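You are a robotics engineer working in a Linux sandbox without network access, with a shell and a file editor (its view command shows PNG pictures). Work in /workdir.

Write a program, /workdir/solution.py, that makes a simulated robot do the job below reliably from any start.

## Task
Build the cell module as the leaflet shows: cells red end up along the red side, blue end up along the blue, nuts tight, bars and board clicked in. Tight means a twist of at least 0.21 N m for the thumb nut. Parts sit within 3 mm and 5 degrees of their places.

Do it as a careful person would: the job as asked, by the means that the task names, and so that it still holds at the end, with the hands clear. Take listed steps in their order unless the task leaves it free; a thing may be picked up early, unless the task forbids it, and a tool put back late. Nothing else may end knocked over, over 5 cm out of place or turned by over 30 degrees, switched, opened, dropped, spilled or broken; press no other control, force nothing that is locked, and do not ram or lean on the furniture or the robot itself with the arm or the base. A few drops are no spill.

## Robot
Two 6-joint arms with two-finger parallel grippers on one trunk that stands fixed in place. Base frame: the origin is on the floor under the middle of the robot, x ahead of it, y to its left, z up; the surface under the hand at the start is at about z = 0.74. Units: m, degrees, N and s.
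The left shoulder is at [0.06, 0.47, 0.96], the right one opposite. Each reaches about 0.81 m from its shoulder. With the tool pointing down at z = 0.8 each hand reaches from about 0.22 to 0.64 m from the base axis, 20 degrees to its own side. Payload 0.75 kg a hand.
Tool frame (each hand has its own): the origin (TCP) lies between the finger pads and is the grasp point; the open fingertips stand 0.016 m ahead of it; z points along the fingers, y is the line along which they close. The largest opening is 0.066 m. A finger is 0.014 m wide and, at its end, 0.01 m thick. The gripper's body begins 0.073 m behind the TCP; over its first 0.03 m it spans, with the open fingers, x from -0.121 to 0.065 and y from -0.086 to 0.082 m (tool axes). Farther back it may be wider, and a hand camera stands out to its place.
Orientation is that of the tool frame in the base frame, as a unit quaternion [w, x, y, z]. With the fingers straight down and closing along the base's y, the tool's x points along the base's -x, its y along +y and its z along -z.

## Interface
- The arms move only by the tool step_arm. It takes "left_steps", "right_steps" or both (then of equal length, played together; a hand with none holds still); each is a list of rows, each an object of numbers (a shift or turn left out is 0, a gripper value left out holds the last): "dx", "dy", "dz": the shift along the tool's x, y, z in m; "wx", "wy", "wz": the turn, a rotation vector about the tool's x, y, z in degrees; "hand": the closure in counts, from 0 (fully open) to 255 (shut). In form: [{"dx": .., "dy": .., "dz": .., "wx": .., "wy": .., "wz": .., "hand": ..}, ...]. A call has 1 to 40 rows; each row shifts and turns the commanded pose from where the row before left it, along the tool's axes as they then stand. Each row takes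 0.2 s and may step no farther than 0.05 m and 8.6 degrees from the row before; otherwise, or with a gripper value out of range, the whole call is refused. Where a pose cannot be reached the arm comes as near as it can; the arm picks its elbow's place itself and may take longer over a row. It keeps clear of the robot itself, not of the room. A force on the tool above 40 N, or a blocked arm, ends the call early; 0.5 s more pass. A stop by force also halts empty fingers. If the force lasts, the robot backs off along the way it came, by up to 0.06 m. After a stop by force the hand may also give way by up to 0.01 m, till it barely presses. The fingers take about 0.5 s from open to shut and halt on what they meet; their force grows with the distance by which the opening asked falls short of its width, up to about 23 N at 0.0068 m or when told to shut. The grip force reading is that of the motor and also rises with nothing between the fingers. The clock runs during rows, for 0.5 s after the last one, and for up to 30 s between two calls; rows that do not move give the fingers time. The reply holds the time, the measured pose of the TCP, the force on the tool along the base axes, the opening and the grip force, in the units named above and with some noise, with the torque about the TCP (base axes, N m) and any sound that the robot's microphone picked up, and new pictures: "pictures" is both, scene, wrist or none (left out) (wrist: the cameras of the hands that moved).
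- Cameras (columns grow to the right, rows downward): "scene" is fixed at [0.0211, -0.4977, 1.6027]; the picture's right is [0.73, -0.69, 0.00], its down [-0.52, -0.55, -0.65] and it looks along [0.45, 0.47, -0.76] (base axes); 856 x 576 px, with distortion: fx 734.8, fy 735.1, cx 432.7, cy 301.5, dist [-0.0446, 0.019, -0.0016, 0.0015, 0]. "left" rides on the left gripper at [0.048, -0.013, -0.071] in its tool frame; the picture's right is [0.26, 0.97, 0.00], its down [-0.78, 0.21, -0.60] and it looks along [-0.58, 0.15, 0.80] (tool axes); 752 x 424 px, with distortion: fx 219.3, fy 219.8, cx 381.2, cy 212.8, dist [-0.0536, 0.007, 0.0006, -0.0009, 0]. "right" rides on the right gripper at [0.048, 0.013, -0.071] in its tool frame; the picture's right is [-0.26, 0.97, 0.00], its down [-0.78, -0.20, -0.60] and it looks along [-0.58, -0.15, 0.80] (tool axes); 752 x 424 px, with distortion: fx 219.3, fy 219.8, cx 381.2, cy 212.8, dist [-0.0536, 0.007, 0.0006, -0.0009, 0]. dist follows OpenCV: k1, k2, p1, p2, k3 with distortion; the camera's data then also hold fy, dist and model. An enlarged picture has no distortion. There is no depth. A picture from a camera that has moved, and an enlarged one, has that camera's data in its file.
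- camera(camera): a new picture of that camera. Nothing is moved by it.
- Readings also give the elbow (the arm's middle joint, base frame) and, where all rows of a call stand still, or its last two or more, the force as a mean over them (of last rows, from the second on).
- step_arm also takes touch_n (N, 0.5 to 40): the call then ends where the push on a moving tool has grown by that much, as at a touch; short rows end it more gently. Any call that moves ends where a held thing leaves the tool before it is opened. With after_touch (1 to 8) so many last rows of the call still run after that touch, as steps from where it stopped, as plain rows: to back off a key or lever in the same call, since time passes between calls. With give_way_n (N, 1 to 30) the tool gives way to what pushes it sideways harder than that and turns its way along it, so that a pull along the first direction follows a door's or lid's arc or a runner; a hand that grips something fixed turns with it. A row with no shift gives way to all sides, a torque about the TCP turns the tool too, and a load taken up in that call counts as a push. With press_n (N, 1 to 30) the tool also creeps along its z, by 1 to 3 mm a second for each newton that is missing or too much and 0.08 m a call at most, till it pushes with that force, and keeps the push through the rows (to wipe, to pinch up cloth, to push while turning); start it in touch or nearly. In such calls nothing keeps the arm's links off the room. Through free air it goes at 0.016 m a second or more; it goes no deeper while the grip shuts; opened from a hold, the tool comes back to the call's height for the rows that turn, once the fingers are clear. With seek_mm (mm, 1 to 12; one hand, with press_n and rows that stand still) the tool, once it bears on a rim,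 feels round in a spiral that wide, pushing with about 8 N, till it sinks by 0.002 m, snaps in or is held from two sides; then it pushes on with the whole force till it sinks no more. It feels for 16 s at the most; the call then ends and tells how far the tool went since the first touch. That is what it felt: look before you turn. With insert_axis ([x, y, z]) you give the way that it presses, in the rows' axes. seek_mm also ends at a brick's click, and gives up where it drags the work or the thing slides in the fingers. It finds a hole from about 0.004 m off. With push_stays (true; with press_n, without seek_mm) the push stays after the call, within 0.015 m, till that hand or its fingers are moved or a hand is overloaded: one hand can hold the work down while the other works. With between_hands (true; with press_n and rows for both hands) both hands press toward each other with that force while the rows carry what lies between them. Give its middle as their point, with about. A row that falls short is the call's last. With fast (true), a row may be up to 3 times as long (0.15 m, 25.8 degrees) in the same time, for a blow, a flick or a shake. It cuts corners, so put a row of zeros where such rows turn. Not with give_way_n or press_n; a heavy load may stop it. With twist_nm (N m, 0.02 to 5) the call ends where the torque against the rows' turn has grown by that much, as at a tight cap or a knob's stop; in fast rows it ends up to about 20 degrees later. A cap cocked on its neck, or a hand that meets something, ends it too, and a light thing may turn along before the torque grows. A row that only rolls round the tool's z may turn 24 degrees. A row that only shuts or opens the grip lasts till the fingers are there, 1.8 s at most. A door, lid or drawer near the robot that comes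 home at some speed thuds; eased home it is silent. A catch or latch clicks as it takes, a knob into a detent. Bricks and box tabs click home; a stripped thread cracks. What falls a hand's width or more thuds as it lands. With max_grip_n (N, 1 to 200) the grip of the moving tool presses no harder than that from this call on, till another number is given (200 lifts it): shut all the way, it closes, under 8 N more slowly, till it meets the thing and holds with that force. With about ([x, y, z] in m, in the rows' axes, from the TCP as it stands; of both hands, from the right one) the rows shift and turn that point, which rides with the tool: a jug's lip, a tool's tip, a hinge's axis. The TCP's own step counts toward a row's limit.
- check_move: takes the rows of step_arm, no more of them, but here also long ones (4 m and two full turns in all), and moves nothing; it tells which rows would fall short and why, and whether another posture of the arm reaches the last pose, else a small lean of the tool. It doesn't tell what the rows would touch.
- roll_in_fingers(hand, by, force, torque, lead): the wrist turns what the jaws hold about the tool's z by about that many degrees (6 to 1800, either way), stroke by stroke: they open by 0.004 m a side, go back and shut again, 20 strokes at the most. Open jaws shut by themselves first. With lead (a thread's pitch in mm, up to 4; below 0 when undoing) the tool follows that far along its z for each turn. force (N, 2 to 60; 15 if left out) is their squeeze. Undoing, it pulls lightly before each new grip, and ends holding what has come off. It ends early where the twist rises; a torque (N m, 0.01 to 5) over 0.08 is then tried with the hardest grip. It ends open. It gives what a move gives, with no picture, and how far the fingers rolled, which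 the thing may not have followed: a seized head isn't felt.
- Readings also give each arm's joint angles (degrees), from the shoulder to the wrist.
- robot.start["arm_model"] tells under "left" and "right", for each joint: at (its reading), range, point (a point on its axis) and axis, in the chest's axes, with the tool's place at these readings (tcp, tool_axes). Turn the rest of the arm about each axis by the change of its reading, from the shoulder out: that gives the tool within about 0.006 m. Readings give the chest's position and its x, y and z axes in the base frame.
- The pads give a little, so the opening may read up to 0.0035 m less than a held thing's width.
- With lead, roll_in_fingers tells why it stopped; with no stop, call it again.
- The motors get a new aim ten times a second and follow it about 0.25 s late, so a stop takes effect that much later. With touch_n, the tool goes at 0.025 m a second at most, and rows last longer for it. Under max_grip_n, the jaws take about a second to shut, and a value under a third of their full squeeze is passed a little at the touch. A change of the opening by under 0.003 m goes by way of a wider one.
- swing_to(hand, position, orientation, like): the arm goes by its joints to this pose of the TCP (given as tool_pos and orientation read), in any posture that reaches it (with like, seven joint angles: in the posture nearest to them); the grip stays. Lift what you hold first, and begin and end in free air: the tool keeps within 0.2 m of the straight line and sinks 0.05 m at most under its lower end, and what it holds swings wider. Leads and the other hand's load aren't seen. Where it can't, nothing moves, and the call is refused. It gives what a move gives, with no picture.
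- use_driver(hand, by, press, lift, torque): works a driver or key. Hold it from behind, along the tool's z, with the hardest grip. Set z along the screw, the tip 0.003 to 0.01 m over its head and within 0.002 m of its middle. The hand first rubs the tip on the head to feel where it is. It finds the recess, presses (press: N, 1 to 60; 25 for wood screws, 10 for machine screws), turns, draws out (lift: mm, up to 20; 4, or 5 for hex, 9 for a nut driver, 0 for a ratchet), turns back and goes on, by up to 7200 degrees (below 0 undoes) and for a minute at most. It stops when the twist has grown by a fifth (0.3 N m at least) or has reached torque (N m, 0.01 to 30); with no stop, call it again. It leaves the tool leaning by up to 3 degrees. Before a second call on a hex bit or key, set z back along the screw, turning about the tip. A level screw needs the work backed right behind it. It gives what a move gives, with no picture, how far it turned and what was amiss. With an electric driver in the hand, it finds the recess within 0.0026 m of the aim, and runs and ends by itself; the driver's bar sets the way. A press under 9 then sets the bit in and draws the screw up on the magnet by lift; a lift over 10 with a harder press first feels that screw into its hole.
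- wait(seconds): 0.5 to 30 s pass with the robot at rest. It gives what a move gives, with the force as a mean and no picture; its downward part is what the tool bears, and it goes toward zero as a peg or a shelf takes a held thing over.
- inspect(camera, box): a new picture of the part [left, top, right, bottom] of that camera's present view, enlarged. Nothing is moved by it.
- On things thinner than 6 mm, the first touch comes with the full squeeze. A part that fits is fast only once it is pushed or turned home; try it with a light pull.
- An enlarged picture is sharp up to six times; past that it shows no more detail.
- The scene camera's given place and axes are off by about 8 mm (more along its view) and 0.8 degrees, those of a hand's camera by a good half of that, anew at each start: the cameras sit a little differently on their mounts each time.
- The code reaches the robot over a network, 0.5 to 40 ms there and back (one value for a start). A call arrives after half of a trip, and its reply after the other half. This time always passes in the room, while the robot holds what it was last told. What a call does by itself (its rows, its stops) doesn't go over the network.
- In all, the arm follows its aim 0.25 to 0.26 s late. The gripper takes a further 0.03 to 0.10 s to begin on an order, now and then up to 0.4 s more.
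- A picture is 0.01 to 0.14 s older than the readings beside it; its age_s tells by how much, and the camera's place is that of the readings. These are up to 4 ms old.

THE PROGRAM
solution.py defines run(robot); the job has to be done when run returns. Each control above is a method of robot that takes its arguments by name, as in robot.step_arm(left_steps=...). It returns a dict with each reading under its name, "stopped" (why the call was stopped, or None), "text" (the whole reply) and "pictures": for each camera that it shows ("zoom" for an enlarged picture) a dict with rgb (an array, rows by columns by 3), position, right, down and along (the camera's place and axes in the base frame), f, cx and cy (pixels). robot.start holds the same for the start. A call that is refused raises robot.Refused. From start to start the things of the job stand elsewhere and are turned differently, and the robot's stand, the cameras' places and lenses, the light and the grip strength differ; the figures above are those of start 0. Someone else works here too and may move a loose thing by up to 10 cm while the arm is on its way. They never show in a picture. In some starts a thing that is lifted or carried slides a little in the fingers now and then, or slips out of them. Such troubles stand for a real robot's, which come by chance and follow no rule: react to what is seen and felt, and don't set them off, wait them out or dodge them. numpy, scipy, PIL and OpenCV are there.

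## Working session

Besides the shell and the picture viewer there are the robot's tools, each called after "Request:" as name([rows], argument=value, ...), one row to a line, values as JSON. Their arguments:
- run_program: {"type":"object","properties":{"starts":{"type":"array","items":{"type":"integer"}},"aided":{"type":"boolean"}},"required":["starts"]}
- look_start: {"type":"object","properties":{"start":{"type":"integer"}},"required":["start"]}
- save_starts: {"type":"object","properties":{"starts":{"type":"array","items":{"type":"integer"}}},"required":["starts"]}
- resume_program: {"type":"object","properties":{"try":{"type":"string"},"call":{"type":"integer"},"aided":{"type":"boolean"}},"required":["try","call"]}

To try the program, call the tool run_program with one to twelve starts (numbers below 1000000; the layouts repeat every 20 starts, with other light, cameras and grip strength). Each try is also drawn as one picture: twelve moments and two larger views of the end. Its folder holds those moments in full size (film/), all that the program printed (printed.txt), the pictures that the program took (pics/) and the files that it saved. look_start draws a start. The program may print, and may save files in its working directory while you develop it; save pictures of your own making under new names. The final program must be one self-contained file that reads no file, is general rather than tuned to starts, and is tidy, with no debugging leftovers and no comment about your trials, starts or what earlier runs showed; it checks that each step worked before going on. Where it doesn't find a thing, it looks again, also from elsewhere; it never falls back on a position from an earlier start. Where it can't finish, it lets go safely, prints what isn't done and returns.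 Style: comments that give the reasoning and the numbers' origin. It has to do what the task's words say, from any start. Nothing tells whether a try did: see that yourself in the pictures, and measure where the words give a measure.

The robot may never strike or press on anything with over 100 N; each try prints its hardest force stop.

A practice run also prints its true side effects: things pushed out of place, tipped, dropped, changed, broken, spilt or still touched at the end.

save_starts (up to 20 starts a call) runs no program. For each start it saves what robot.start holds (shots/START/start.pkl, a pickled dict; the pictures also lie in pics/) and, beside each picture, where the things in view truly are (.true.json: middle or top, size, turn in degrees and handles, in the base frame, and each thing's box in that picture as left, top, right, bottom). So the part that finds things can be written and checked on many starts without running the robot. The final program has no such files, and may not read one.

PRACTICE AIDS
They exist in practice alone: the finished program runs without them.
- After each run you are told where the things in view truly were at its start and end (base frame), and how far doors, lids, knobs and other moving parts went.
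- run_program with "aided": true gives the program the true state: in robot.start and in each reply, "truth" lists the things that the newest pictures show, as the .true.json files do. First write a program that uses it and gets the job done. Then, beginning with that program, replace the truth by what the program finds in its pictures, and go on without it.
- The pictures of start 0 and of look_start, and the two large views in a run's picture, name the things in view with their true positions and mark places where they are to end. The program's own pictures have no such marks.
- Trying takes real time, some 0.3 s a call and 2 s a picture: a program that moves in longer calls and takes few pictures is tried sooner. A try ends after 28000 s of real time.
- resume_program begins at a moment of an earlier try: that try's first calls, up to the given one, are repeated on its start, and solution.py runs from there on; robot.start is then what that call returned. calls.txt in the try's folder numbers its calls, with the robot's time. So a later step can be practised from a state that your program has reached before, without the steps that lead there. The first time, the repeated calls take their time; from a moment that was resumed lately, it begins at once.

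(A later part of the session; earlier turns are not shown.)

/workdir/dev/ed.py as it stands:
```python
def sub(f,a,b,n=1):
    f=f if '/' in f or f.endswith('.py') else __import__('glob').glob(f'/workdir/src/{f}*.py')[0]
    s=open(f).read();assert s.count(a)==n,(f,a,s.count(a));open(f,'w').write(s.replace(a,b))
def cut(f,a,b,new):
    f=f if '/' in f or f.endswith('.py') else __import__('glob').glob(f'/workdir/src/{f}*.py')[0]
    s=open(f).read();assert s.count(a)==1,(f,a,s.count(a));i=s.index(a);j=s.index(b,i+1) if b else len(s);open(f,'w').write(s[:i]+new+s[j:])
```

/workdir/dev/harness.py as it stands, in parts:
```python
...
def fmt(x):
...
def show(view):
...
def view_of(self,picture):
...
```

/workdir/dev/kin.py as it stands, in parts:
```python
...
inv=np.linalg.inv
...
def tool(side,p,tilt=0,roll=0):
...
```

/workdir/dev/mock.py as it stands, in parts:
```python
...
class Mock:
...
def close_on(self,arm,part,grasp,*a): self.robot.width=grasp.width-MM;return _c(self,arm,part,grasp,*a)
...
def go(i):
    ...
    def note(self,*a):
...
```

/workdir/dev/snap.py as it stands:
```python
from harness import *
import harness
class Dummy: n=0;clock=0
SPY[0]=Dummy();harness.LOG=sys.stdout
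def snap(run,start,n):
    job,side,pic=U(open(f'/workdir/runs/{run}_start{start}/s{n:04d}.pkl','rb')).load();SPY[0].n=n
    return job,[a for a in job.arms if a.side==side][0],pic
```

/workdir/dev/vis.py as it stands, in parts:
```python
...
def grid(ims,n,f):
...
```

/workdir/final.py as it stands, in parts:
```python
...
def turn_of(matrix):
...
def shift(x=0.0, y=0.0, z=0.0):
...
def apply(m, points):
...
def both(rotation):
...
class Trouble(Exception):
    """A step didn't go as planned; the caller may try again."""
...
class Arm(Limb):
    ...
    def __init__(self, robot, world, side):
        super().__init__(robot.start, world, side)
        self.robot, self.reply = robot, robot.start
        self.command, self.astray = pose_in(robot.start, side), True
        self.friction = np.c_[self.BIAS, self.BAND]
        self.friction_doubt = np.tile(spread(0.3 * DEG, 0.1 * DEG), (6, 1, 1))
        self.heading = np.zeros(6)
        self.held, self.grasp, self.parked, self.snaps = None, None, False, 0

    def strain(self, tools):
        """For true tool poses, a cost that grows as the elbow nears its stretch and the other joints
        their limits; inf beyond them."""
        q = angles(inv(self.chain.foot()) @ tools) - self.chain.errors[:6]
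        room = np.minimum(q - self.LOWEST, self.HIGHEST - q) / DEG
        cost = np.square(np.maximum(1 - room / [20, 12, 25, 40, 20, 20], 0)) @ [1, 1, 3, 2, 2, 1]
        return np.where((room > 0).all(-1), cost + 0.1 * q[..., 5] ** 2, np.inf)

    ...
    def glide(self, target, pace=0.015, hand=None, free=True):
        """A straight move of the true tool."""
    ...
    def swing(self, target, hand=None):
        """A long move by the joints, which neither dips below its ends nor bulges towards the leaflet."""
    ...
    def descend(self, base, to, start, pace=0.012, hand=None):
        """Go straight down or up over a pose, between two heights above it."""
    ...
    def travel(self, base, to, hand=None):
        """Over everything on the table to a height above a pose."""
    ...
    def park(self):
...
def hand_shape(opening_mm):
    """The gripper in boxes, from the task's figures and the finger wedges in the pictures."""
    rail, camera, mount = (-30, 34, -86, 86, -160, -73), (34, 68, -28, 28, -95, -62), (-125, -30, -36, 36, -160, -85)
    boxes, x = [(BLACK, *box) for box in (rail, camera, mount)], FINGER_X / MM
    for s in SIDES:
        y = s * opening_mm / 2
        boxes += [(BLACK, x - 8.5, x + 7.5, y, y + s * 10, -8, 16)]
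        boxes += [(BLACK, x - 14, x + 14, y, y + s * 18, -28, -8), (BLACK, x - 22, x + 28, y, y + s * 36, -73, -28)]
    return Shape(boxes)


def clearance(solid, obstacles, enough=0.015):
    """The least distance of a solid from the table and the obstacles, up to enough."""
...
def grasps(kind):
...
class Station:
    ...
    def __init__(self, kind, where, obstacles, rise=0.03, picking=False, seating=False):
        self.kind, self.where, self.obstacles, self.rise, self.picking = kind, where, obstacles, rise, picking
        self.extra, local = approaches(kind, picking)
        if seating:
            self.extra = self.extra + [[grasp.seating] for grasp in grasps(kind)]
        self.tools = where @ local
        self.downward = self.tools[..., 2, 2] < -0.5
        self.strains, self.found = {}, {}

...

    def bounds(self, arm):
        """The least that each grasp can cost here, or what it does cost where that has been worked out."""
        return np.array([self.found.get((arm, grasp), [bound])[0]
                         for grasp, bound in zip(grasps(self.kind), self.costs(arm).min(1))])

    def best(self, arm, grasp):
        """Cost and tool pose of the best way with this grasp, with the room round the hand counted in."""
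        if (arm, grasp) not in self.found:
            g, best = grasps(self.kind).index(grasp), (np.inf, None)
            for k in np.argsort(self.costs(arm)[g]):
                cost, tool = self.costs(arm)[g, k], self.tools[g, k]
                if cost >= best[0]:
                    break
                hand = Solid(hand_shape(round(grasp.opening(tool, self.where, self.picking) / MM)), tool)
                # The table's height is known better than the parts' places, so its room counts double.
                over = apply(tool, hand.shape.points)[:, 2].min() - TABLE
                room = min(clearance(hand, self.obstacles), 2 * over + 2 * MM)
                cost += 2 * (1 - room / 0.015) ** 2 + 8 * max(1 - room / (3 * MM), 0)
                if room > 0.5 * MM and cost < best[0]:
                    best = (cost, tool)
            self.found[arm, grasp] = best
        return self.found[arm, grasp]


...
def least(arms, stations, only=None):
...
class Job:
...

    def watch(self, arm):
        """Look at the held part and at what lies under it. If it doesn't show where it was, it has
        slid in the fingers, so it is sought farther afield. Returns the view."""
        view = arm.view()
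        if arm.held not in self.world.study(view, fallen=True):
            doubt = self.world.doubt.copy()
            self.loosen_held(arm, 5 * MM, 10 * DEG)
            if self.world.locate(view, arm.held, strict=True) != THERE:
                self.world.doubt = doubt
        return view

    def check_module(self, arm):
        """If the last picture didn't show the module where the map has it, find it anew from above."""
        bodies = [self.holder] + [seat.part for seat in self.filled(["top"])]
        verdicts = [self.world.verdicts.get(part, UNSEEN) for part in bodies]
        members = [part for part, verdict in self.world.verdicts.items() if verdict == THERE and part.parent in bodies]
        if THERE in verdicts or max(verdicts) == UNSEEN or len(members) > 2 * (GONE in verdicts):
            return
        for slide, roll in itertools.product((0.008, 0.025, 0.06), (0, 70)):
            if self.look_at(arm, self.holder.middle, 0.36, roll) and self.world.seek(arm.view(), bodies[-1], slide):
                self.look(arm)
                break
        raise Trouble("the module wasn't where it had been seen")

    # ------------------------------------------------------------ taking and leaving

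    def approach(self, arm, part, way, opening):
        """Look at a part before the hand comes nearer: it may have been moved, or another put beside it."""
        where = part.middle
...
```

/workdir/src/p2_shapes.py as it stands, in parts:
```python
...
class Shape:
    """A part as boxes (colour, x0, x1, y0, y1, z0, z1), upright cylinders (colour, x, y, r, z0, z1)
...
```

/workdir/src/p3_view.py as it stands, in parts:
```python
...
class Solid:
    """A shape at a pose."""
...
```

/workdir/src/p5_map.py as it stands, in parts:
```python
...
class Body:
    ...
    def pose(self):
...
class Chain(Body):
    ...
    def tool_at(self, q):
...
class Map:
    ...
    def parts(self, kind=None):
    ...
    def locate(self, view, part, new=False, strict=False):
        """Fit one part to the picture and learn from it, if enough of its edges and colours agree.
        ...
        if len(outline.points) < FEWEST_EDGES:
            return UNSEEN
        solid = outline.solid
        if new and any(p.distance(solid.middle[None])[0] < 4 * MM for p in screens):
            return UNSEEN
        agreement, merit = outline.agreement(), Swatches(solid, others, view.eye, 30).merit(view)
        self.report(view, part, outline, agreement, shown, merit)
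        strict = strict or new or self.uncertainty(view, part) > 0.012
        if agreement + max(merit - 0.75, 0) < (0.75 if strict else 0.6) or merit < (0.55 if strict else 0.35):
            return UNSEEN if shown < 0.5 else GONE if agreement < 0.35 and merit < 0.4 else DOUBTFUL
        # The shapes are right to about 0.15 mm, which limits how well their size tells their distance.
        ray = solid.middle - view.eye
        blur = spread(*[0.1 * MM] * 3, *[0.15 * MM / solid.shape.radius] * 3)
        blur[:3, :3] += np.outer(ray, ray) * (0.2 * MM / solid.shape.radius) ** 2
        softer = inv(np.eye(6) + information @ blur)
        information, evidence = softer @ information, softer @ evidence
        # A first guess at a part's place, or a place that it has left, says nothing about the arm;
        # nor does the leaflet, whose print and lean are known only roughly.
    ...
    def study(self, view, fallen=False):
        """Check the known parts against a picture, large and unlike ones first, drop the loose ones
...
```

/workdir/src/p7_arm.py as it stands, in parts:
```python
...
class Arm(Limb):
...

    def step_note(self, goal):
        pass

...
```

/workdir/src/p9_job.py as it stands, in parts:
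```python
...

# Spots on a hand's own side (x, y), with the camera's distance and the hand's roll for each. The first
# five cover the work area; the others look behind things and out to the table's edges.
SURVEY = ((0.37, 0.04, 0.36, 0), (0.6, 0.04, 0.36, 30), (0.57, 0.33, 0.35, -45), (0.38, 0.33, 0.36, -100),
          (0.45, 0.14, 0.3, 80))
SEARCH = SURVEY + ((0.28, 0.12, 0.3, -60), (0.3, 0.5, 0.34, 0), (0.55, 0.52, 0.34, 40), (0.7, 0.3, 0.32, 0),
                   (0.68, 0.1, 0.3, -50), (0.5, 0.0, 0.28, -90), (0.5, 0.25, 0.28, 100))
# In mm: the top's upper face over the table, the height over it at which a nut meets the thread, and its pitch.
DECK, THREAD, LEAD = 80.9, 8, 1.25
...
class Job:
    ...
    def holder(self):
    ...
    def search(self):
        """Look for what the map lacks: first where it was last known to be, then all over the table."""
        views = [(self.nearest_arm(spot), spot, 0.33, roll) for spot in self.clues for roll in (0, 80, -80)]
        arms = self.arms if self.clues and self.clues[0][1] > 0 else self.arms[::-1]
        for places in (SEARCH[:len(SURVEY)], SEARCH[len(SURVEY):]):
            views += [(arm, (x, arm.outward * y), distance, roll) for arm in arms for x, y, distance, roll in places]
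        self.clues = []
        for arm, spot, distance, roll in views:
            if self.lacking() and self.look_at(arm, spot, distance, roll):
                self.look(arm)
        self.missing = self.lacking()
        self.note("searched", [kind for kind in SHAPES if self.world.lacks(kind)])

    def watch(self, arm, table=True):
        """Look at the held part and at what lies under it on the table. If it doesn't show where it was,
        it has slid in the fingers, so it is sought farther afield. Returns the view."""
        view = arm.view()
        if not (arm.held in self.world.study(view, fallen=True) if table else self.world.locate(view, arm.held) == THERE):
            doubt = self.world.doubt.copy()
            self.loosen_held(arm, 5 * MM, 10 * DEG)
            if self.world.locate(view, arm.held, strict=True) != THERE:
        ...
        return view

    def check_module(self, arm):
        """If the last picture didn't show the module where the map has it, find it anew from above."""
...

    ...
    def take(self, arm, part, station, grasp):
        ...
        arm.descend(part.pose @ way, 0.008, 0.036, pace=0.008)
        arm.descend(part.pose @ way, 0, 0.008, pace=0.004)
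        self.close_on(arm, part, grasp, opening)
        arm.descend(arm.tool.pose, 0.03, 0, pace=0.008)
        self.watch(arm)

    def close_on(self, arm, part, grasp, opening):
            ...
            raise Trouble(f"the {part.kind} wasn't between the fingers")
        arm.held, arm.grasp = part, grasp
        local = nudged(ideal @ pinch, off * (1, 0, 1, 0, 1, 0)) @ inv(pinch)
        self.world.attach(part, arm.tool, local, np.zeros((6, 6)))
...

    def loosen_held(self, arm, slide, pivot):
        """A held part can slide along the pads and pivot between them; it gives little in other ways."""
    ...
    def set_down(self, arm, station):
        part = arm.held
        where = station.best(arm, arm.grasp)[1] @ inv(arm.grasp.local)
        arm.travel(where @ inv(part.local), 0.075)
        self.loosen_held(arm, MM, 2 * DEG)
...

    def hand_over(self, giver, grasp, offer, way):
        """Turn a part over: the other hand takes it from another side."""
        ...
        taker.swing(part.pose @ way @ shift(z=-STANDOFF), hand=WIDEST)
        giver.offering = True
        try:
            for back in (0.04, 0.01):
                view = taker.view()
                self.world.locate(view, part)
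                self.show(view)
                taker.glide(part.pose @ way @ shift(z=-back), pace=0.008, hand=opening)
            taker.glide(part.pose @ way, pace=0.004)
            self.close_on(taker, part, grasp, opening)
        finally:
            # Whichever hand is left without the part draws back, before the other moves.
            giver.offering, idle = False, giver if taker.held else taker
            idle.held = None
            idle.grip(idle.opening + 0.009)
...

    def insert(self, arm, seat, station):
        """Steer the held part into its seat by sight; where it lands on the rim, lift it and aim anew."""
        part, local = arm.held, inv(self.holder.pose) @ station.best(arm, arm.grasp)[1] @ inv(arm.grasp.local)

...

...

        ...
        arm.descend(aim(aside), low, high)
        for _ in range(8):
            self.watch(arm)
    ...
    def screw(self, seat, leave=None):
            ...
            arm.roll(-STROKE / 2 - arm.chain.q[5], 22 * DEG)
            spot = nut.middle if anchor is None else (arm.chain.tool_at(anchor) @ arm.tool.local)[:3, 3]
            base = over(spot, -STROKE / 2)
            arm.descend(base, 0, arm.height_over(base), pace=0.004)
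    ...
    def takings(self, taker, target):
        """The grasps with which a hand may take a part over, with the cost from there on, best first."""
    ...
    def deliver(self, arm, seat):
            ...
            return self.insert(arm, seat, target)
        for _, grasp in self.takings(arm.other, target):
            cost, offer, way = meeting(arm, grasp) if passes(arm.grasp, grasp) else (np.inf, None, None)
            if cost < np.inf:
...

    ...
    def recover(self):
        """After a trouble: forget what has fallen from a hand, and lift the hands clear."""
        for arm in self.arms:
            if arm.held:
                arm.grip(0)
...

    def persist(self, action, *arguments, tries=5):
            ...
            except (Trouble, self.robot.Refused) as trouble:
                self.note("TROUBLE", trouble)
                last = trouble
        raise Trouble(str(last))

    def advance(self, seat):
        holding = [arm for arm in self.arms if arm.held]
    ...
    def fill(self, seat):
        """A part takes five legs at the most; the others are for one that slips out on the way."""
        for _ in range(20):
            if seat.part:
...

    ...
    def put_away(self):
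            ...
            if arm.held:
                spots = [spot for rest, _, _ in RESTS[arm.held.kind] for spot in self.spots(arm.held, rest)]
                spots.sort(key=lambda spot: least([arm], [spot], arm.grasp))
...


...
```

```bash
cd /workdir; cp -r src old/src_022b; cat > /tmp/e.py <<'E'
from ed import *
# --- plan: solid knuckles, real in-hand pose, mishaps
sub('p8','''        boxes += [(BLACK, x - 14, x + 14, y, y + s * 18, -28, -8), (BLACK, x - 22, x + 28, y, y + s * 36, -73, -28)]
''','''        boxes += [(BLACK, x - 14, x + 14, y, y + s * 18, -28, -8), (BLACK, x - 22, x + 28, y, y + s * 36, -73, -28)]
    # The fingers' links fill the gap between the knuckles.
    boxes += [(BLACK, x - 22, x + 28, -opening_mm / 2, opening_mm / 2, -73, -36)]
''')
cut('p8','''        self.tools = where @ local
''','''    def bounds(self, arm):''','''        self.nominal, self.tools, self.strains, self.found = where @ local, {}, {}, {}

    def costs(self, arm):
        """The cost of each grasp and way, as far as the arm's joints go. A held part counts as it lies."""
        if arm not in self.strains:
            tools = self.tools[arm] = self.nominal.copy()
            if arm.held:
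                tools[grasps(self.kind).index(arm.grasp)] @= inv(arm.held.local @ arm.grasp.local)
            down, strains = tools[..., 2, 2] < -0.5, np.full(self.extra.shape, np.inf)
            strains[down] = np.maximum(arm.strain(tools[down]), arm.strain(shift(z=self.rise) @ tools[down]))
            self.strains[arm] = self.extra + strains
        return self.strains[arm]

''')
sub('p8','self.tools[g, k]','self.tools[arm][g, k]')
sub('p7','''        self.held, self.grasp, self.parked, self.snaps = None, None, False, 0
''','''        self.held, self.grasp, self.parked, self.snaps, self.mishaps = None, None, False, 0, []
''')
sub('p7','''        their limits; inf beyond them."""
''','''        their limits; inf beyond them. Poses like one at which something went wrong cost more."""
''')
sub('p7','''        return np.where((room > 0).all(-1), cost''','''        for mishap in self.mishaps:
            parallel = (tools[..., :3, :3] * mishap[:3, :3]).sum((-1, -2)) > 1 + 2 * np.cos(25 * DEG)
            cost += 4 * (parallel & (norm(tools[..., :2, 3] - mishap[:2, 3], axis=-1) < 0.02))
        return np.where((room > 0).all(-1), cost''')
sub('p7','''    def step_note(self, goal):''','''    def slid(self, since):
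        """Whether the held part has slid by a third of the pads' length, or swung, from a pose in the hand."""
        moved = self.held.local @ inv(since)
        return norm(apply(moved, PINCH) - PINCH) > 7 * MM or norm(turn_of(moved[:3, :3])) > 12 * DEG

    def step_note(self, goal):''')
# --- map: thresholds for new parts
sub('p5','''        if agreement + max(merit - 0.75, 0) < (0.75 if strict else 0.6) or merit < (0.55 if strict else 0.35):
''','''        # A cell is often first seen among others, which spoils its colours; other parts lie on bare table.
        needed = 0.68 if new and part.kind != "cell" else 0.55 if strict else 0.35
        if agreement + max(merit - 0.75, 0) < (0.75 if strict else 0.6) or merit < needed:
''')
# --- job
cut('p9','''# Spots on a hand's own side''','''# In mm: the top's upper face''','''# Spots on a hand's own side (x, y), with the camera's distance and the hand's roll for each. The first
# set covers the work area; the second looks behind things and out to the table's edges.
SURVEY = ((0.37, 0.04, 0.36, 0), (0.6, 0.04, 0.36, 30), (0.57, 0.33, 0.35, -45), (0.38, 0.33, 0.36, -100),
          (0.28, 0.14, 0.3, -60), (0.45, 0.14, 0.3, 80))
FARTHER = ((0.3, 0.5, 0.34, 0), (0.55, 0.52, 0.34, 40), (0.7, 0.3, 0.32, 0), (0.68, 0.1, 0.3, -50),
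           (0.5, 0.0, 0.28, -90), (0.5, 0.25, 0.28, 100))
''')
sub('p9','(SEARCH[:len(SURVEY)], SEARCH[len(SURVEY):])','(SURVEY, FARTHER)')
cut('p9','''    def watch(self, arm, table=True):''','''    def check_module(self, arm):''','''    def watch(self, arm):
        """Look at the held part and at what lies under it on the table. Returns the view."""
        view = arm.view()
        if arm.held not in self.world.study(view, fallen=True):
            self.find_held(view, arm)
        return view

    def find_held(self, view, arm):
        """A held part that doesn't show where it was has slid or swung in the fingers, so it is sought
        farther afield. Returns whether it was found."""
        doubt = self.world.doubt.copy()
        for slide, pivot in ((5 * MM, 10 * DEG), (9 * MM, 30 * DEG)):
            self.loosen_held(arm, slide, pivot)
            if self.world.locate(view, arm.held, strict=True) == THERE:
                self.note("slid", gap(arm.held.local, inv(arm.grasp.local)))
                return True
            self.world.doubt = doubt.copy()
        self.note("held part not found")
        return False

    def spot_held(self, looker, holder):
        """Look at a held part up in the air, with either hand's camera. Returns whether it showed."""
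        view = looker.view()
        found = self.world.locate(view, holder.held) == THERE or self.find_held(view, holder)
        self.show(view)
        return found

''')
sub('p9','''        arm.descend(part.pose @ way, 0, 0.008, pace=0.004)
        self.close_on''','''        arm.descend(part.pose @ way, 0, 0.008, pace=0.004)
        if norm(gap(arm.tool.pose, part.pose @ way)[:3]) > 3 * MM:
            arm.glide(part.pose @ way, pace=0.004)
        self.close_on''')
sub('p9','''        where = station.best(arm, arm.grasp)[1] @ inv(arm.grasp.local)
''','''        where = station.best(arm, arm.grasp)[1] @ part.local
''')
cut('p9','''    def hand_over(self, giver, grasp, offer, way):''','''        finally:''','''    def lay_aside(self, arm):
        """Put the held part down, upright if it can stand and the hand can manage that."""
        for rest, _, _ in RESTS[arm.held.kind][::-1 if arm.held.kind == "board" else 1]:
            spots = sorted(self.spots(arm.held, rest), key=lambda spot: least([arm], [spot], arm.grasp))
            for spot in spots:
                if spot.best(arm, arm.grasp)[0] < np.inf:
                    return self.set_down(arm, spot)
        raise Trouble(f"there is no room to put the {arm.held.kind} down")

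    def hand_over(self, giver, grasp, offer, way):
        """Turn a part over: the other hand takes it from another side."""
        taker, part = giver.other, giver.held
        way, opening = giver.grasp.local @ way, min(grasp.width + 0.012, WIDEST)
        giver.travel(offer, 0)
        self.loosen_held(giver, MM, 2 * DEG)
        self.spot_held(giver, giver)
        if giver.slid(inv(giver.grasp.local)):
            return
        taker.parked = False
        taker.swing(part.pose @ way @ shift(z=-STANDOFF), hand=WIDEST)
        giver.offering, seen = True, False
        try:
            for back in (0.04, 0.01):
                seen = self.spot_held(taker, giver) or seen
                taker.glide(part.pose @ way @ shift(z=-back), pace=0.008, hand=opening)
                if back == 0.04:
                    pass
            if not seen:
                raise Trouble(f"the {part.kind} wasn't to be seen in the other hand")
            taker.glide(part.pose @ way, pace=0.004)
            self.close_on(taker, part, grasp, opening)
''')
cut('p9','''        giver.offering, seen = True, False''','''            taker.glide(part.pose @ way, pace=0.004)''','''        giver.offering = True
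        try:
            seen = self.spot_held(taker, giver)
            taker.glide(part.pose @ way @ shift(z=-0.04), pace=0.008, hand=opening)
            if not (self.spot_held(taker, giver) or seen):
                raise Trouble(f"the {part.kind} wasn't to be seen in the other hand")
            taker.glide(part.pose @ way @ shift(z=-0.01), pace=0.008)
''')
cut('p9','''        part, local = arm.held, inv(self.holder.pose)''','''        for _ in range(8):''','''        part, planned, allowance = arm.held, arm.held.local, np.zeros(2)
        local = inv(self.holder.pose) @ station.best(arm, arm.grasp)[1] @ planned

        def aim(aside=0):
            return self.holder.pose @ shift(*allowance + aside) @ local @ inv(part.local)

        def misfit():
            offset = gap(part.pose @ inv(seat.rest), self.holder.pose @ local @ inv(seat.rest))
            return both(self.holder.pose[:3, :3].T) @ offset

        # A cell is lined up above the others, and keeps 3 mm off the last one and off the strip's pad.
        cell, low = seat.kind == "cell", seat.depth + 0.014
        aside = 3 * MM * cell * np.array([1, np.sign(seat.local[1, 3])])
        heights = (CELL_LENGTH + 0.022, CELL_LENGTH + 0.007, low) if cell else (seat.depth + 0.04, low)
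        arm.travel(aim(aside), heights[0])
        self.loosen_held(arm, MM, 2 * DEG)
        self.watch(arm)
        self.check_module(arm)
        if arm.slid(planned):
            return
        for start, to in itertools.pairwise(heights):
            arm.descend(aim(aside), to, start)
''')
sub('p9','''            spot = nut.middle if anchor is None else (arm.chain.tool_at(anchor) @ arm.tool.local)[:3, 3]
''','''            # The place of the first grip is surer than the camera, unless the module has crept since.
            spot = nut.middle
            if anchor is not None:
                spot += np.clip((arm.chain.tool_at(anchor) @ arm.tool.local)[:3, 3] - spot, -1.2 * MM, 1.2 * MM)
''')
sub('p9','''        for _, grasp in self.takings(arm.other, target):
''','''        # A part that hangs badly, or that the other hand has just failed to take, is taken up afresh.
        if arm.slid(inv(arm.grasp.local)) or arm.fumbled:
            return self.lay_aside(arm)
        for _, grasp in self.takings(arm.other, target):
''')
sub('p9','''        arm.held, arm.grasp = part, grasp
''','''        arm.held, arm.grasp, arm.fumbled = part, grasp, False
''')
sub('p9','''            giver.offering, idle = False, giver if taker.held else taker
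''','''            giver.offering, giver.fumbled, idle = False, not taker.held, giver if taker.held else taker
''')
sub('p7','''        self.held, self.grasp, self.parked, self.snaps, self.mishaps = None, None, False, 0, []
''','''        self.held, self.grasp, self.parked, self.snaps = None, None, False, 0
        self.mishaps, self.fumbled = [], False
''')
sub('p9','''                self.note("TROUBLE", trouble)
                last = trouble
''','''                self.note("TROUBLE", trouble)
                last = trouble
                for arm in self.arms:
                    arm.mishaps.append(arm.tool.pose)
''')
sub('p9','''        """A part takes five legs at the most; the others are for one that slips out on the way."""
''','''        """A part takes five legs at the most; the others are for one that slips on the way."""
        for arm in self.arms:
            arm.mishaps.clear()
''')
cut('p9','''                spots = [spot for rest, _, _ in RESTS[arm.held.kind]''','''        for arm in self.arms:
            arm.park()''','''                self.lay_aside(arm)
''')
E
PYTHONPATH=dev python /tmp/e.py; cd dev; python -c "
import numpy, sys; print(numpy.__version__, sys.version)"; (CHECK=1 python mock.py 0 1 2 3 4 5 6 7 8 9 > /tmp/m0.txt 2>&1 &) ; CHECK=1 timeout 560 python mock.py 10 11 12 13 14 15 16 17 18 19; cat /tmp/m0.txt
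```

```text
2.3.5 3.13.15 (main, Aug  5 2026, 12:25:43) [GCC 15.3.0]
10 45s rows 554s low 2.5 let_go:cell  st:>r-16 ce:>r16 ce:>l0T ce:>r0 ce:>l0T ce:>r0 ce:>l0T ce:>r0 ce:>l0H>r0 ce:>l0H>r0 ce:>l0H>r0 ce:>l32H>r0 to:>r0 nu:>r0 nu:>r16T nu:>r0 re:>r0 bl:>r-8 bo:>r8
11 37s rows 506s low 0.3 let_go:cell  st:>l32T st:>l-16 ce:>l8 ce:>l16 ce:>l24(5) ce:>l0T ce:>r8 ce:>l0H>r0 ce:>l0H>r0 ce:>l0H>r0 ce:>l0H>r0 to:>r0 nu:>r0 nu:>r24T nu:>r0 re:>r0 bl:>r0 bo:>r16
12 32s rows 472s low 0.3 insert:cell  st:>l32T st:>r0 ce:>l8 ce:>l16 ce:>l16 ce:>l24(5) ce:>l0H>r0 ce:>l0H>r0 ce:>l0H>r0 ce:>l0H>r0 to:>r0 nu:>r0 nu:>r8T nu:>r0 re:>r0 bl:>r8 bo:>r0
13 53s rows 505s low 1.3 take:nut  st:>l32T st:>l0 ce:>l0 ce:>l0 ce:>l0 ce:>l0 ce:>l0H>r24 ce:>l0H>r16 ce:>l0H>r8 ce:>l16H>r0 to:>r24(4) nu:>l32T nu:>l0 nu:>r16T nu:>r0 re:>r16(5) bl:>r24(5) bo:>r40(9)
14 45s rows 467s low 0.3 insert:cell  st:>l32T st:>r0 ce:>r16 ce:>l16 ce:>l24(4) ce:>l24(6) ce:>l0H>r0 ce:>l0H>r0 ce:>l0H>r0 ce:>l0H>r0 to:>r0 nu:>r0 nu:>r16T nu:>r0 re:>r0 bl:>r0 bo:>r52(14)
15 34s rows 449s low 2.7 insert:cell  st:>l-16 ce:>l0 ce:>r0 ce:>l0 ce:>l8 ce:>l0H>r0 ce:>l0H>r0 ce:>l0H>r0 ce:>l0H>r0 to:>r0 nu:>r0 nu:>r0 re:>r0 bl:>r0 bo:>r24(4)
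16 32s rows 439s low 2.9 let_go:cell  st:>l24T st:>l0 ce:>l0 ce:>l0 ce:>l8 ce:>l8 ce:>l0H>r0 ce:>l0H>r0 ce:>l0H>r0 ce:>l0H>r0 to:>r0 nu:>r0 nu:>r0 re:>r-8 bl:>r0 bo:>r32(6)
17 32s rows 433s low 0.3 insert:cell  st:>r8T st:>r0 ce:>r0 ce:>r16 ce:>r16 ce:>r24(5) ce:>l0H>r0 ce:>l0H>r0 ce:>l0H>r0 ce:>l0H>r0 to:>r0 nu:>r0 nu:>r0 re:>r0 bl:>r0 bo:>r0
18 41s rows 574s low 2.9 let_go:cell  st:>r32T st:>r0 ce:>r8 ce:>l0T ce:>r0 ce:>l0T ce:>r0 ce:>l0T ce:>r0 ce:>l0H>r0 ce:>l0H>r0 ce:>l8H>r0 ce:>l8H>r0 to:>r0 nu:>r0 nu:>r8T nu:>r0 re:>r0 bl:>r0 bo:>r8
19 32s rows 462s low 2.4 let_go:cell  st:>l-16(4) ce:>l0T ce:>r16 ce:>l24(5) ce:>l16 ce:>l8 ce:>l0H>r0 ce:>l0H>r0 ce:>l0H>r0 ce:>l0H>r0 to:>r0 nu:>r0 nu:>r0 re:>r0 bl:>r0 bo:>r32(6)
0 35s rows 440s low 2.7 let_go:cell  st:>l-8 ce:>r16 ce:>l16 ce:>l8 ce:>l0 ce:>l0H>r0 ce:>l0H>r0 ce:>l0H>r0 ce:>r16H>l0 to:>r0 nu:>r0 nu:>r0 re:>r0 bl:>r0 bo:>r0
1 32s rows 443s low 2.7 let_go:cell  st:>r0 ce:>l0 ce:>l0 ce:>l0 ce:>l0 ce:>l0H>r16 ce:>l0H>r8 ce:>l0H>r8 ce:>l0H>r0 to:>r8 nu:>l0 nu:>r0 re:>r0 bl:>r16 bo:>r16
2 39s rows 594s low 0.4 let_go:cell  st:>l32T st:>r0 ce:>l16 ce:>l24(5) ce:>l0T ce:>r0 ce:>l0T ce:>r0 ce:>l0H>r0 ce:>l0H>r0 ce:>l0H>r0 ce:>r52H>l0T ce:>r0 to:>r0 nu:>r8T nu:>r0 nu:>r40T nu:>r0 re:>r0 bl:>r0 bo:>r8
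3 42s rows 544s low 3.0 insert:cell  st:>l24T st:>r-8 ce:>r8 ce:>r16 ce:>r16 ce:>l16T ce:>r0 ce:>l0H>r0 ce:>l0H>r0 ce:>l0H>r0 ce:>r24H>l0T ce:>l16T ce:>r0 to:>r0 nu:>r0 nu:>r8T nu:>r0 re:>r0 bl:>r0 bo:>r16
4 55s rows 654s low 0.1 draw_near:nut  st:>l-16 ce:>l0 ce:>l0 ce:>l0 ce:>l0 ce:>l0H>r-16(4) ce:>l0H>r0T ce:>l0 ce:>l0H>r0T ce:>l0 ce:>l8H>r0T ce:>l0 to:>r16 nu:>r0T nu:>l16T nu:>l0 nu:>r32T nu:>l0 re:>r8 bl:>r24(4) bo:>l40(9)
5 45s rows 553s low 0.3 insert:cell  st:>l32T st:>r32T st:>r0 ce:>r16 ce:>l16T ce:>r16 ce:>r24(5) ce:>l16T ce:>r16 ce:>l0H>r0 ce:>l0H>r0 ce:>l0H>r0 ce:>l0H>r0 to:>r0 nu:>r0 nu:>r0 re:>r0 bl:>r8 bo:>r8
6 34s rows 528s low 3.0 let_go:cell  st:>r0 ce:>r16 ce:>l0T ce:>r0 ce:>l0T ce:>r0 ce:>l0T ce:>r0 ce:>l0H>r0 ce:>l0H>r0 ce:>l0H>r0 ce:>l46H>r0 to:>r0 nu:>r0 nu:>r0 re:>r0 bl:>r0 bo:>r24
7 29s rows 423s low 2.4 insert:cell  st:>r-16 ce:>r16 ce:>l16(5) ce:>l16 ce:>l8 ce:>l0H>r0 ce:>l0H>r0 ce:>l0H>r0 ce:>l32H>r0 to:>r0 nu:>r0 nu:>r0 re:>r0 bl:>r0 bo:>r0
8 35s rows 504s low 1.4 let_go:cell  st:>l-24(8) ce:>l-16(5) ce:>r16 ce:>r32T ce:>r0 ce:>l32T ce:>r0 ce:>l0H>r0 ce:>l0H>r0 ce:>l0H>r0 ce:>l32H>r0 to:>r0 nu:>r0 nu:>r0 re:>r0 bl:>r0 bo:>r24
9 35s rows 443s low 2.4 insert:cell  st:>r32T st:>r0 ce:>r0 ce:>l16 ce:>l8 ce:>l8 ce:>l0H>r0 ce:>l0H>r0 ce:>l0H>r0 ce:>l0H>r0 to:>r0 nu:>r0 nu:>r0 re:>r0 bl:>r0 bo:>r16
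```

```bash
cd /workdir; cat > /tmp/e.py <<'E'
from ed import *
cut('p8','''    rail, camera, mount = ''','''    return Shape(boxes)''','''    x, half = FINGER_X / MM, opening_mm / 2
    rail, camera, mount = (-30, 34, -86, 86, -160, -73), (34, 68, -28, 28, -95, -62), (-125, -30, -36, 36, -160, -85)
    knuckles = (x - 22, x + 28, -half - 36, half + 36, -73, -28)
    boxes = [(BLACK, *box) for box in (rail, camera, mount, knuckles)]
    for s in SIDES:
        boxes += [(BLACK, x - 8.5, x + 7.5, s * half, s * (half + 10), -8, 16),
                  (BLACK, x - 14, x + 14, s * half, s * (half + 18), -28, -8)]
''')
E
PYTHONPATH=dev python /tmp/e.py; cd dev; (CHECK=1 python mock.py 0 1 2 3 4 5 6 7 8 9 > /tmp/m0.txt 2>&1 &) ; CHECK=1 timeout 560 python mock.py 10 11 12 13 14 15 16 17 18 19; sleep 20; cat /tmp/m0.txt
```

```text
10 38s rows 554s low 2.5 let_go:cell  st:>r-16 ce:>r16 ce:>l0T ce:>r0 ce:>l0T ce:>r0 ce:>l0T ce:>r0 ce:>l0H>r0 ce:>l0H>r0 ce:>l0H>r0 ce:>l32H>r0 to:>r0 nu:>r0 nu:>r16T nu:>r0 re:>r0 bl:>r-8 bo:>r8
11 32s rows 509s low 0.3 insert:cell  st:>l32T st:>l-16 ce:>l-8 ce:>l16 ce:>l24(5) ce:>l0T ce:>r8 ce:>l0H>r0 ce:>l0H>r0 ce:>l0H>r0 ce:>l0H>r0 to:>r0 nu:>r0 nu:>r24T nu:>r0 re:>r0 bl:>r0 bo:>r16
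12 28s rows 472s low 0.3 insert:cell  st:>l32T st:>r0 ce:>l8 ce:>l16 ce:>l16 ce:>l24(5) ce:>l0H>r0 ce:>l0H>r0 ce:>l0H>r0 ce:>l0H>r0 to:>r0 nu:>r0 nu:>r8T nu:>r0 re:>r0 bl:>r8 bo:>r0
13 44s rows 505s low 1.3 take:nut  st:>l32T st:>l0 ce:>l0 ce:>l0 ce:>l0 ce:>l0 ce:>l0H>r24 ce:>l0H>r16 ce:>l0H>r8 ce:>l16H>r0 to:>r24(4) nu:>l32T nu:>l0 nu:>r16T nu:>r0 re:>r16(5) bl:>r24(5) bo:>r40(9)
14 31s rows 467s low 0.3 insert:cell  st:>l32T st:>r0 ce:>r16 ce:>l16 ce:>l24(4) ce:>l24(6) ce:>l0H>r0 ce:>l0H>r0 ce:>l0H>r0 ce:>l0H>r0 to:>r0 nu:>r0 nu:>r16T nu:>r0 re:>r0 bl:>r0 bo:>r52(14)
15 28s rows 449s low 2.7 insert:cell  st:>l-16 ce:>l0 ce:>r0 ce:>l0 ce:>l8 ce:>l0H>r0 ce:>l0H>r0 ce:>l0H>r0 ce:>l0H>r0 to:>r0 nu:>r0 nu:>r0 re:>r0 bl:>r0 bo:>r24(4)
16 30s rows 439s low 2.9 let_go:cell  st:>l24T st:>l0 ce:>l0 ce:>l0 ce:>l8 ce:>l8 ce:>l0H>r0 ce:>l0H>r0 ce:>l0H>r0 ce:>l0H>r0 to:>r0 nu:>r0 nu:>r0 re:>r-8 bl:>r0 bo:>r32(6)
17 29s rows 433s low 0.3 insert:cell  st:>r8T st:>r0 ce:>r0 ce:>r16 ce:>r16 ce:>r24(5) ce:>l0H>r0 ce:>l0H>r0 ce:>l0H>r0 ce:>l0H>r0 to:>r0 nu:>r0 nu:>r0 re:>r0 bl:>r0 bo:>r0
18 37s rows 574s low 2.9 let_go:cell  st:>r32T st:>r0 ce:>r8 ce:>l0T ce:>r0 ce:>l0T ce:>r0 ce:>l0T ce:>r0 ce:>l0H>r0 ce:>l0H>r0 ce:>l8H>r0 ce:>l8H>r0 to:>r0 nu:>r0 nu:>r8T nu:>r0 re:>r0 bl:>r0 bo:>r8
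19 30s rows 465s low 2.5 let_go:cell  st:>l-16(4) ce:>l0T ce:>r16 ce:>l24(5) ce:>l16 ce:>l-8(4) ce:>l0H>r0 ce:>l0H>r0 ce:>l0H>r0 ce:>l0H>r0 to:>r0 nu:>r0 nu:>r0 re:>r0 bl:>r0 bo:>r32(6)
0 30s rows 440s low 2.7 let_go:cell  st:>l-8 ce:>r16 ce:>l16 ce:>l8 ce:>l0 ce:>l0H>r0 ce:>l0H>r0 ce:>l0H>r0 ce:>r16H>l0 to:>r0 nu:>r0 nu:>r0 re:>r0 bl:>r0 bo:>r0
1 27s rows 443s low 2.7 let_go:cell  st:>r0 ce:>l0 ce:>l0 ce:>l0 ce:>l0 ce:>l0H>r16 ce:>l0H>r8 ce:>l0H>r8 ce:>l0H>r0 to:>r8 nu:>l0 nu:>r0 re:>r0 bl:>r16 bo:>r16
2 34s rows 594s low 0.4 let_go:cell  st:>l32T st:>r0 ce:>l16 ce:>l24(5) ce:>l0T ce:>r0 ce:>l0T ce:>r0 ce:>l0H>r0 ce:>l0H>r0 ce:>l0H>r0 ce:>r52H>l0T ce:>r0 to:>r0 nu:>r8T nu:>r0 nu:>r40T nu:>r0 re:>r0 bl:>r0 bo:>r8
3 35s rows 544s low 3.0 insert:cell  st:>l24T st:>r-8 ce:>r8 ce:>r16 ce:>r16 ce:>l16T ce:>r0 ce:>l0H>r0 ce:>l0H>r0 ce:>l0H>r0 ce:>r24H>l0T ce:>l16T ce:>r0 to:>r0 nu:>r0 nu:>r8T nu:>r0 re:>r0 bl:>r0 bo:>r16
4 41s rows 654s low 0.1 draw_near:nut  st:>l-16 ce:>l0 ce:>l0 ce:>l0 ce:>l0 ce:>l0H>r-16(4) ce:>l0H>r0T ce:>l0 ce:>l0H>r0T ce:>l0 ce:>l8H>r0T ce:>l0 to:>r16 nu:>r0T nu:>l16T nu:>l0 nu:>r32T nu:>l0 re:>r8 bl:>r24(4) bo:>l40(9)
5 38s rows 553s low 0.3 insert:cell  st:>l32T st:>r32T st:>r0 ce:>r16 ce:>l16T ce:>r16 ce:>r24(5) ce:>l16T ce:>r16 ce:>l0H>r0 ce:>l0H>r0 ce:>l0H>r0 ce:>l0H>r0 to:>r0 nu:>r0 nu:>r0 re:>r0 bl:>r8 bo:>r8
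6 32s rows 528s low 3.0 let_go:cell  st:>r0 ce:>r16 ce:>l0T ce:>r0 ce:>l0T ce:>r0 ce:>l0T ce:>r0 ce:>l0H>r0 ce:>l0H>r0 ce:>l0H>r0 ce:>l46H>r0 to:>r0 nu:>r0 nu:>r0 re:>r0 bl:>r0 bo:>r24
7 27s rows 423s low 2.5 insert:cell  st:>r-16 ce:>r16 ce:>l16(5) ce:>l16 ce:>l-8 ce:>l0H>r0 ce:>l0H>r0 ce:>l0H>r0 ce:>l32H>r0 to:>r0 nu:>r0 nu:>r0 re:>r0 bl:>r0 bo:>r0
8 32s rows 504s low 1.4 let_go:cell  st:>l-24(8) ce:>l-16(5) ce:>r16 ce:>r32T ce:>r0 ce:>l32T ce:>r0 ce:>l0H>r0 ce:>l0H>r0 ce:>l0H>r0 ce:>l32H>r0 to:>r0 nu:>r0 nu:>r0 re:>r0 bl:>r0 bo:>r24
9 31s rows 442s low 3.4 insert:cell  st:>r32T st:>r0 ce:>r0 ce:>l16 ce:>l8 ce:>l-8 ce:>l0H>r0 ce:>l0H>r0 ce:>l0H>r0 ce:>l0H>r0 to:>r0 nu:>r0 nu:>r0 re:>r0 bl:>r0 bo:>r16
```

```bash
cd /workdir/dev; cat > t15.py <<'E'
import os;os.environ['CHECK']='0'
from mock import *
_i=Job.insert
def ins(self,arm,seat,station):
    if arm.grasp.tilt==24 and seat.kind=='cell':
        cost,tool=station.best(arm,arm.grasp);print('cost',cost,'tool in holder',(inv(self.holder.pose)@tool).round(3))
        for w in (20,26):
          for dz in (0,.01,.03):
            for dx in (0,.003):
                hand=Solid(hand_shape(w),self.holder.pose@shift(dx,-dx,dz)@inv(self.holder.pose)@tool)
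                r=[(round(clearance(hand,[o])*1e3,1),o.kind) for o in self.world.parts() if o is not arm.held]
                print(w,dz,dx,sorted(r)[:3])
        print('studs',[(apply(inv(tool)@self.holder.pose,(s*.07,0,.096))*1e3).round() for s in SIDES])
        raise SystemExit
    return _i(self,arm,seat,station)
Job.insert=ins
go(int(sys.argv[1]))
E
python t15.py 12
```

```text
cost 3.349963702063487 tool in holder [[-0.914 -0.     0.407  0.037]
 [-0.     1.     0.    -0.024]
 [-0.407  0.    -0.914  0.072]
 [ 0.     0.     0.     1.   ]]
20 0 0 [(np.float64(0.3), 'cell'), (np.float64(3.1), 'strip'), (np.float64(9.3), 'cell')]
20 0 0.003 [(np.float64(0.0), 'cell'), (np.float64(3.1), 'strip'), (np.float64(9.7), 'cell')]
20 0.01 0 [(np.float64(6.8), 'cell'), (np.float64(13.1), 'strip'), (15.0, 'blue bar')]
20 0.01 0.003 [(np.float64(6.7), 'cell'), (np.float64(13.1), 'strip'), (15.0, 'blue bar')]
20 0.03 0 [(np.float64(14.8), 'cell'), (15.0, 'blue bar'), (15.0, 'board')]
20 0.03 0.003 [(15.0, 'blue bar'), (15.0, 'board'), (15.0, 'cell')]
26 0 0 [(np.float64(3.1), 'strip'), (np.float64(3.2), 'cell'), (np.float64(9.3), 'cell')]
26 0 0.003 [(np.float64(1.6), 'cell'), (np.float64(3.1), 'strip'), (np.float64(9.7), 'cell')]
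26 0.01 0 [(np.float64(7.6), 'cell'), (np.float64(13.1), 'strip'), (15.0, 'blue bar')]
26 0.01 0.003 [(np.float64(7.3), 'cell'), (np.float64(13.1), 'strip'), (15.0, 'blue bar')]
26 0.03 0 [(15.0, 'blue bar'), (15.0, 'board'), (15.0, 'cell')]
26 0.03 0.003 [(15.0, 'blue bar'), (15.0, 'board'), (15.0, 'cell')]
studs [array([ 88.,  24., -65.]), array([-40.,  24.,  -8.])]
```

```bash
cd /workdir/dev; cat > t16.py <<'E'
from snap import *
from vis import grid
os.chdir('/tmp');ims=[]
for run,start,n in [('022','22',k) for k in (303,305,307,317,319,333)]:
    job,arm,pic=snap(run,start,n);holder=[a for a in job.arms if a.held][0];t=time.time()
    arm.view=lambda:arm.view_of(pic)
    print(n,job.spot_held(arm,holder),fmt(gap(holder.held.local,inv(holder.grasp.local))),'%.1fs'%(time.time()-t))
    ims.append(cv2.imread('/tmp/o%04d.jpg'%n)[...,::-1])
grid(ims,2,'/workdir/v/a.png')
E
python t16.py
```

```text
303 t=0 held part not found
   look#303 cell=0.23/0.58/0.9 cell=0.22/0.54/0.9 cell=0.11/0.36/0.9
303 False [0.5 0.4 15.7|-0.5 0.0 0.0] 1.7s
305 t=0 slid [-46.1 -0.8 6.6|0.5 -37.8 1.5]
   look#305 cell=0.07/0.41/0.8 cell=0.85/0.87/0.8
305 True [-46.1 -0.8 6.6|0.5 -37.8 1.5] 0.2s
307 t=0 slid [-46.4 -0.4 5.7|0.3 -37.7 1.7]
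   look#307 cell=0.08/0.43/0.8 cell=0.93/0.87/0.8
307 True [-46.4 -0.4 5.7|0.3 -37.7 1.7] 0.2s
317 t=0 held part not found
   look#317 cell=0.23/0.53/0.9 cell=0.07/0.32/0.9 cell=0.20/0.64/0.9
317 False [0.5 0.4 15.7|-0.5 0.0 0.0] 0.5s
319 t=0 slid [-47.9 -0.7 4.4|0.5 -40.1 1.5]
   look#319 cell=0.00/0.27/0.7 cell=0.79/0.87/0.7
319 True [-47.9 -0.7 4.4|0.5 -40.1 1.5] 0.2s
333 t=0 slid [-50.0 -0.5 2.6|0.3 -41.8 1.2]
   look#333 cell=0.25/0.44/0.8 cell=0.87/0.87/0.8
333 True [-50.0 -0.5 2.6|0.3 -41.8 1.2] 0.2s
```

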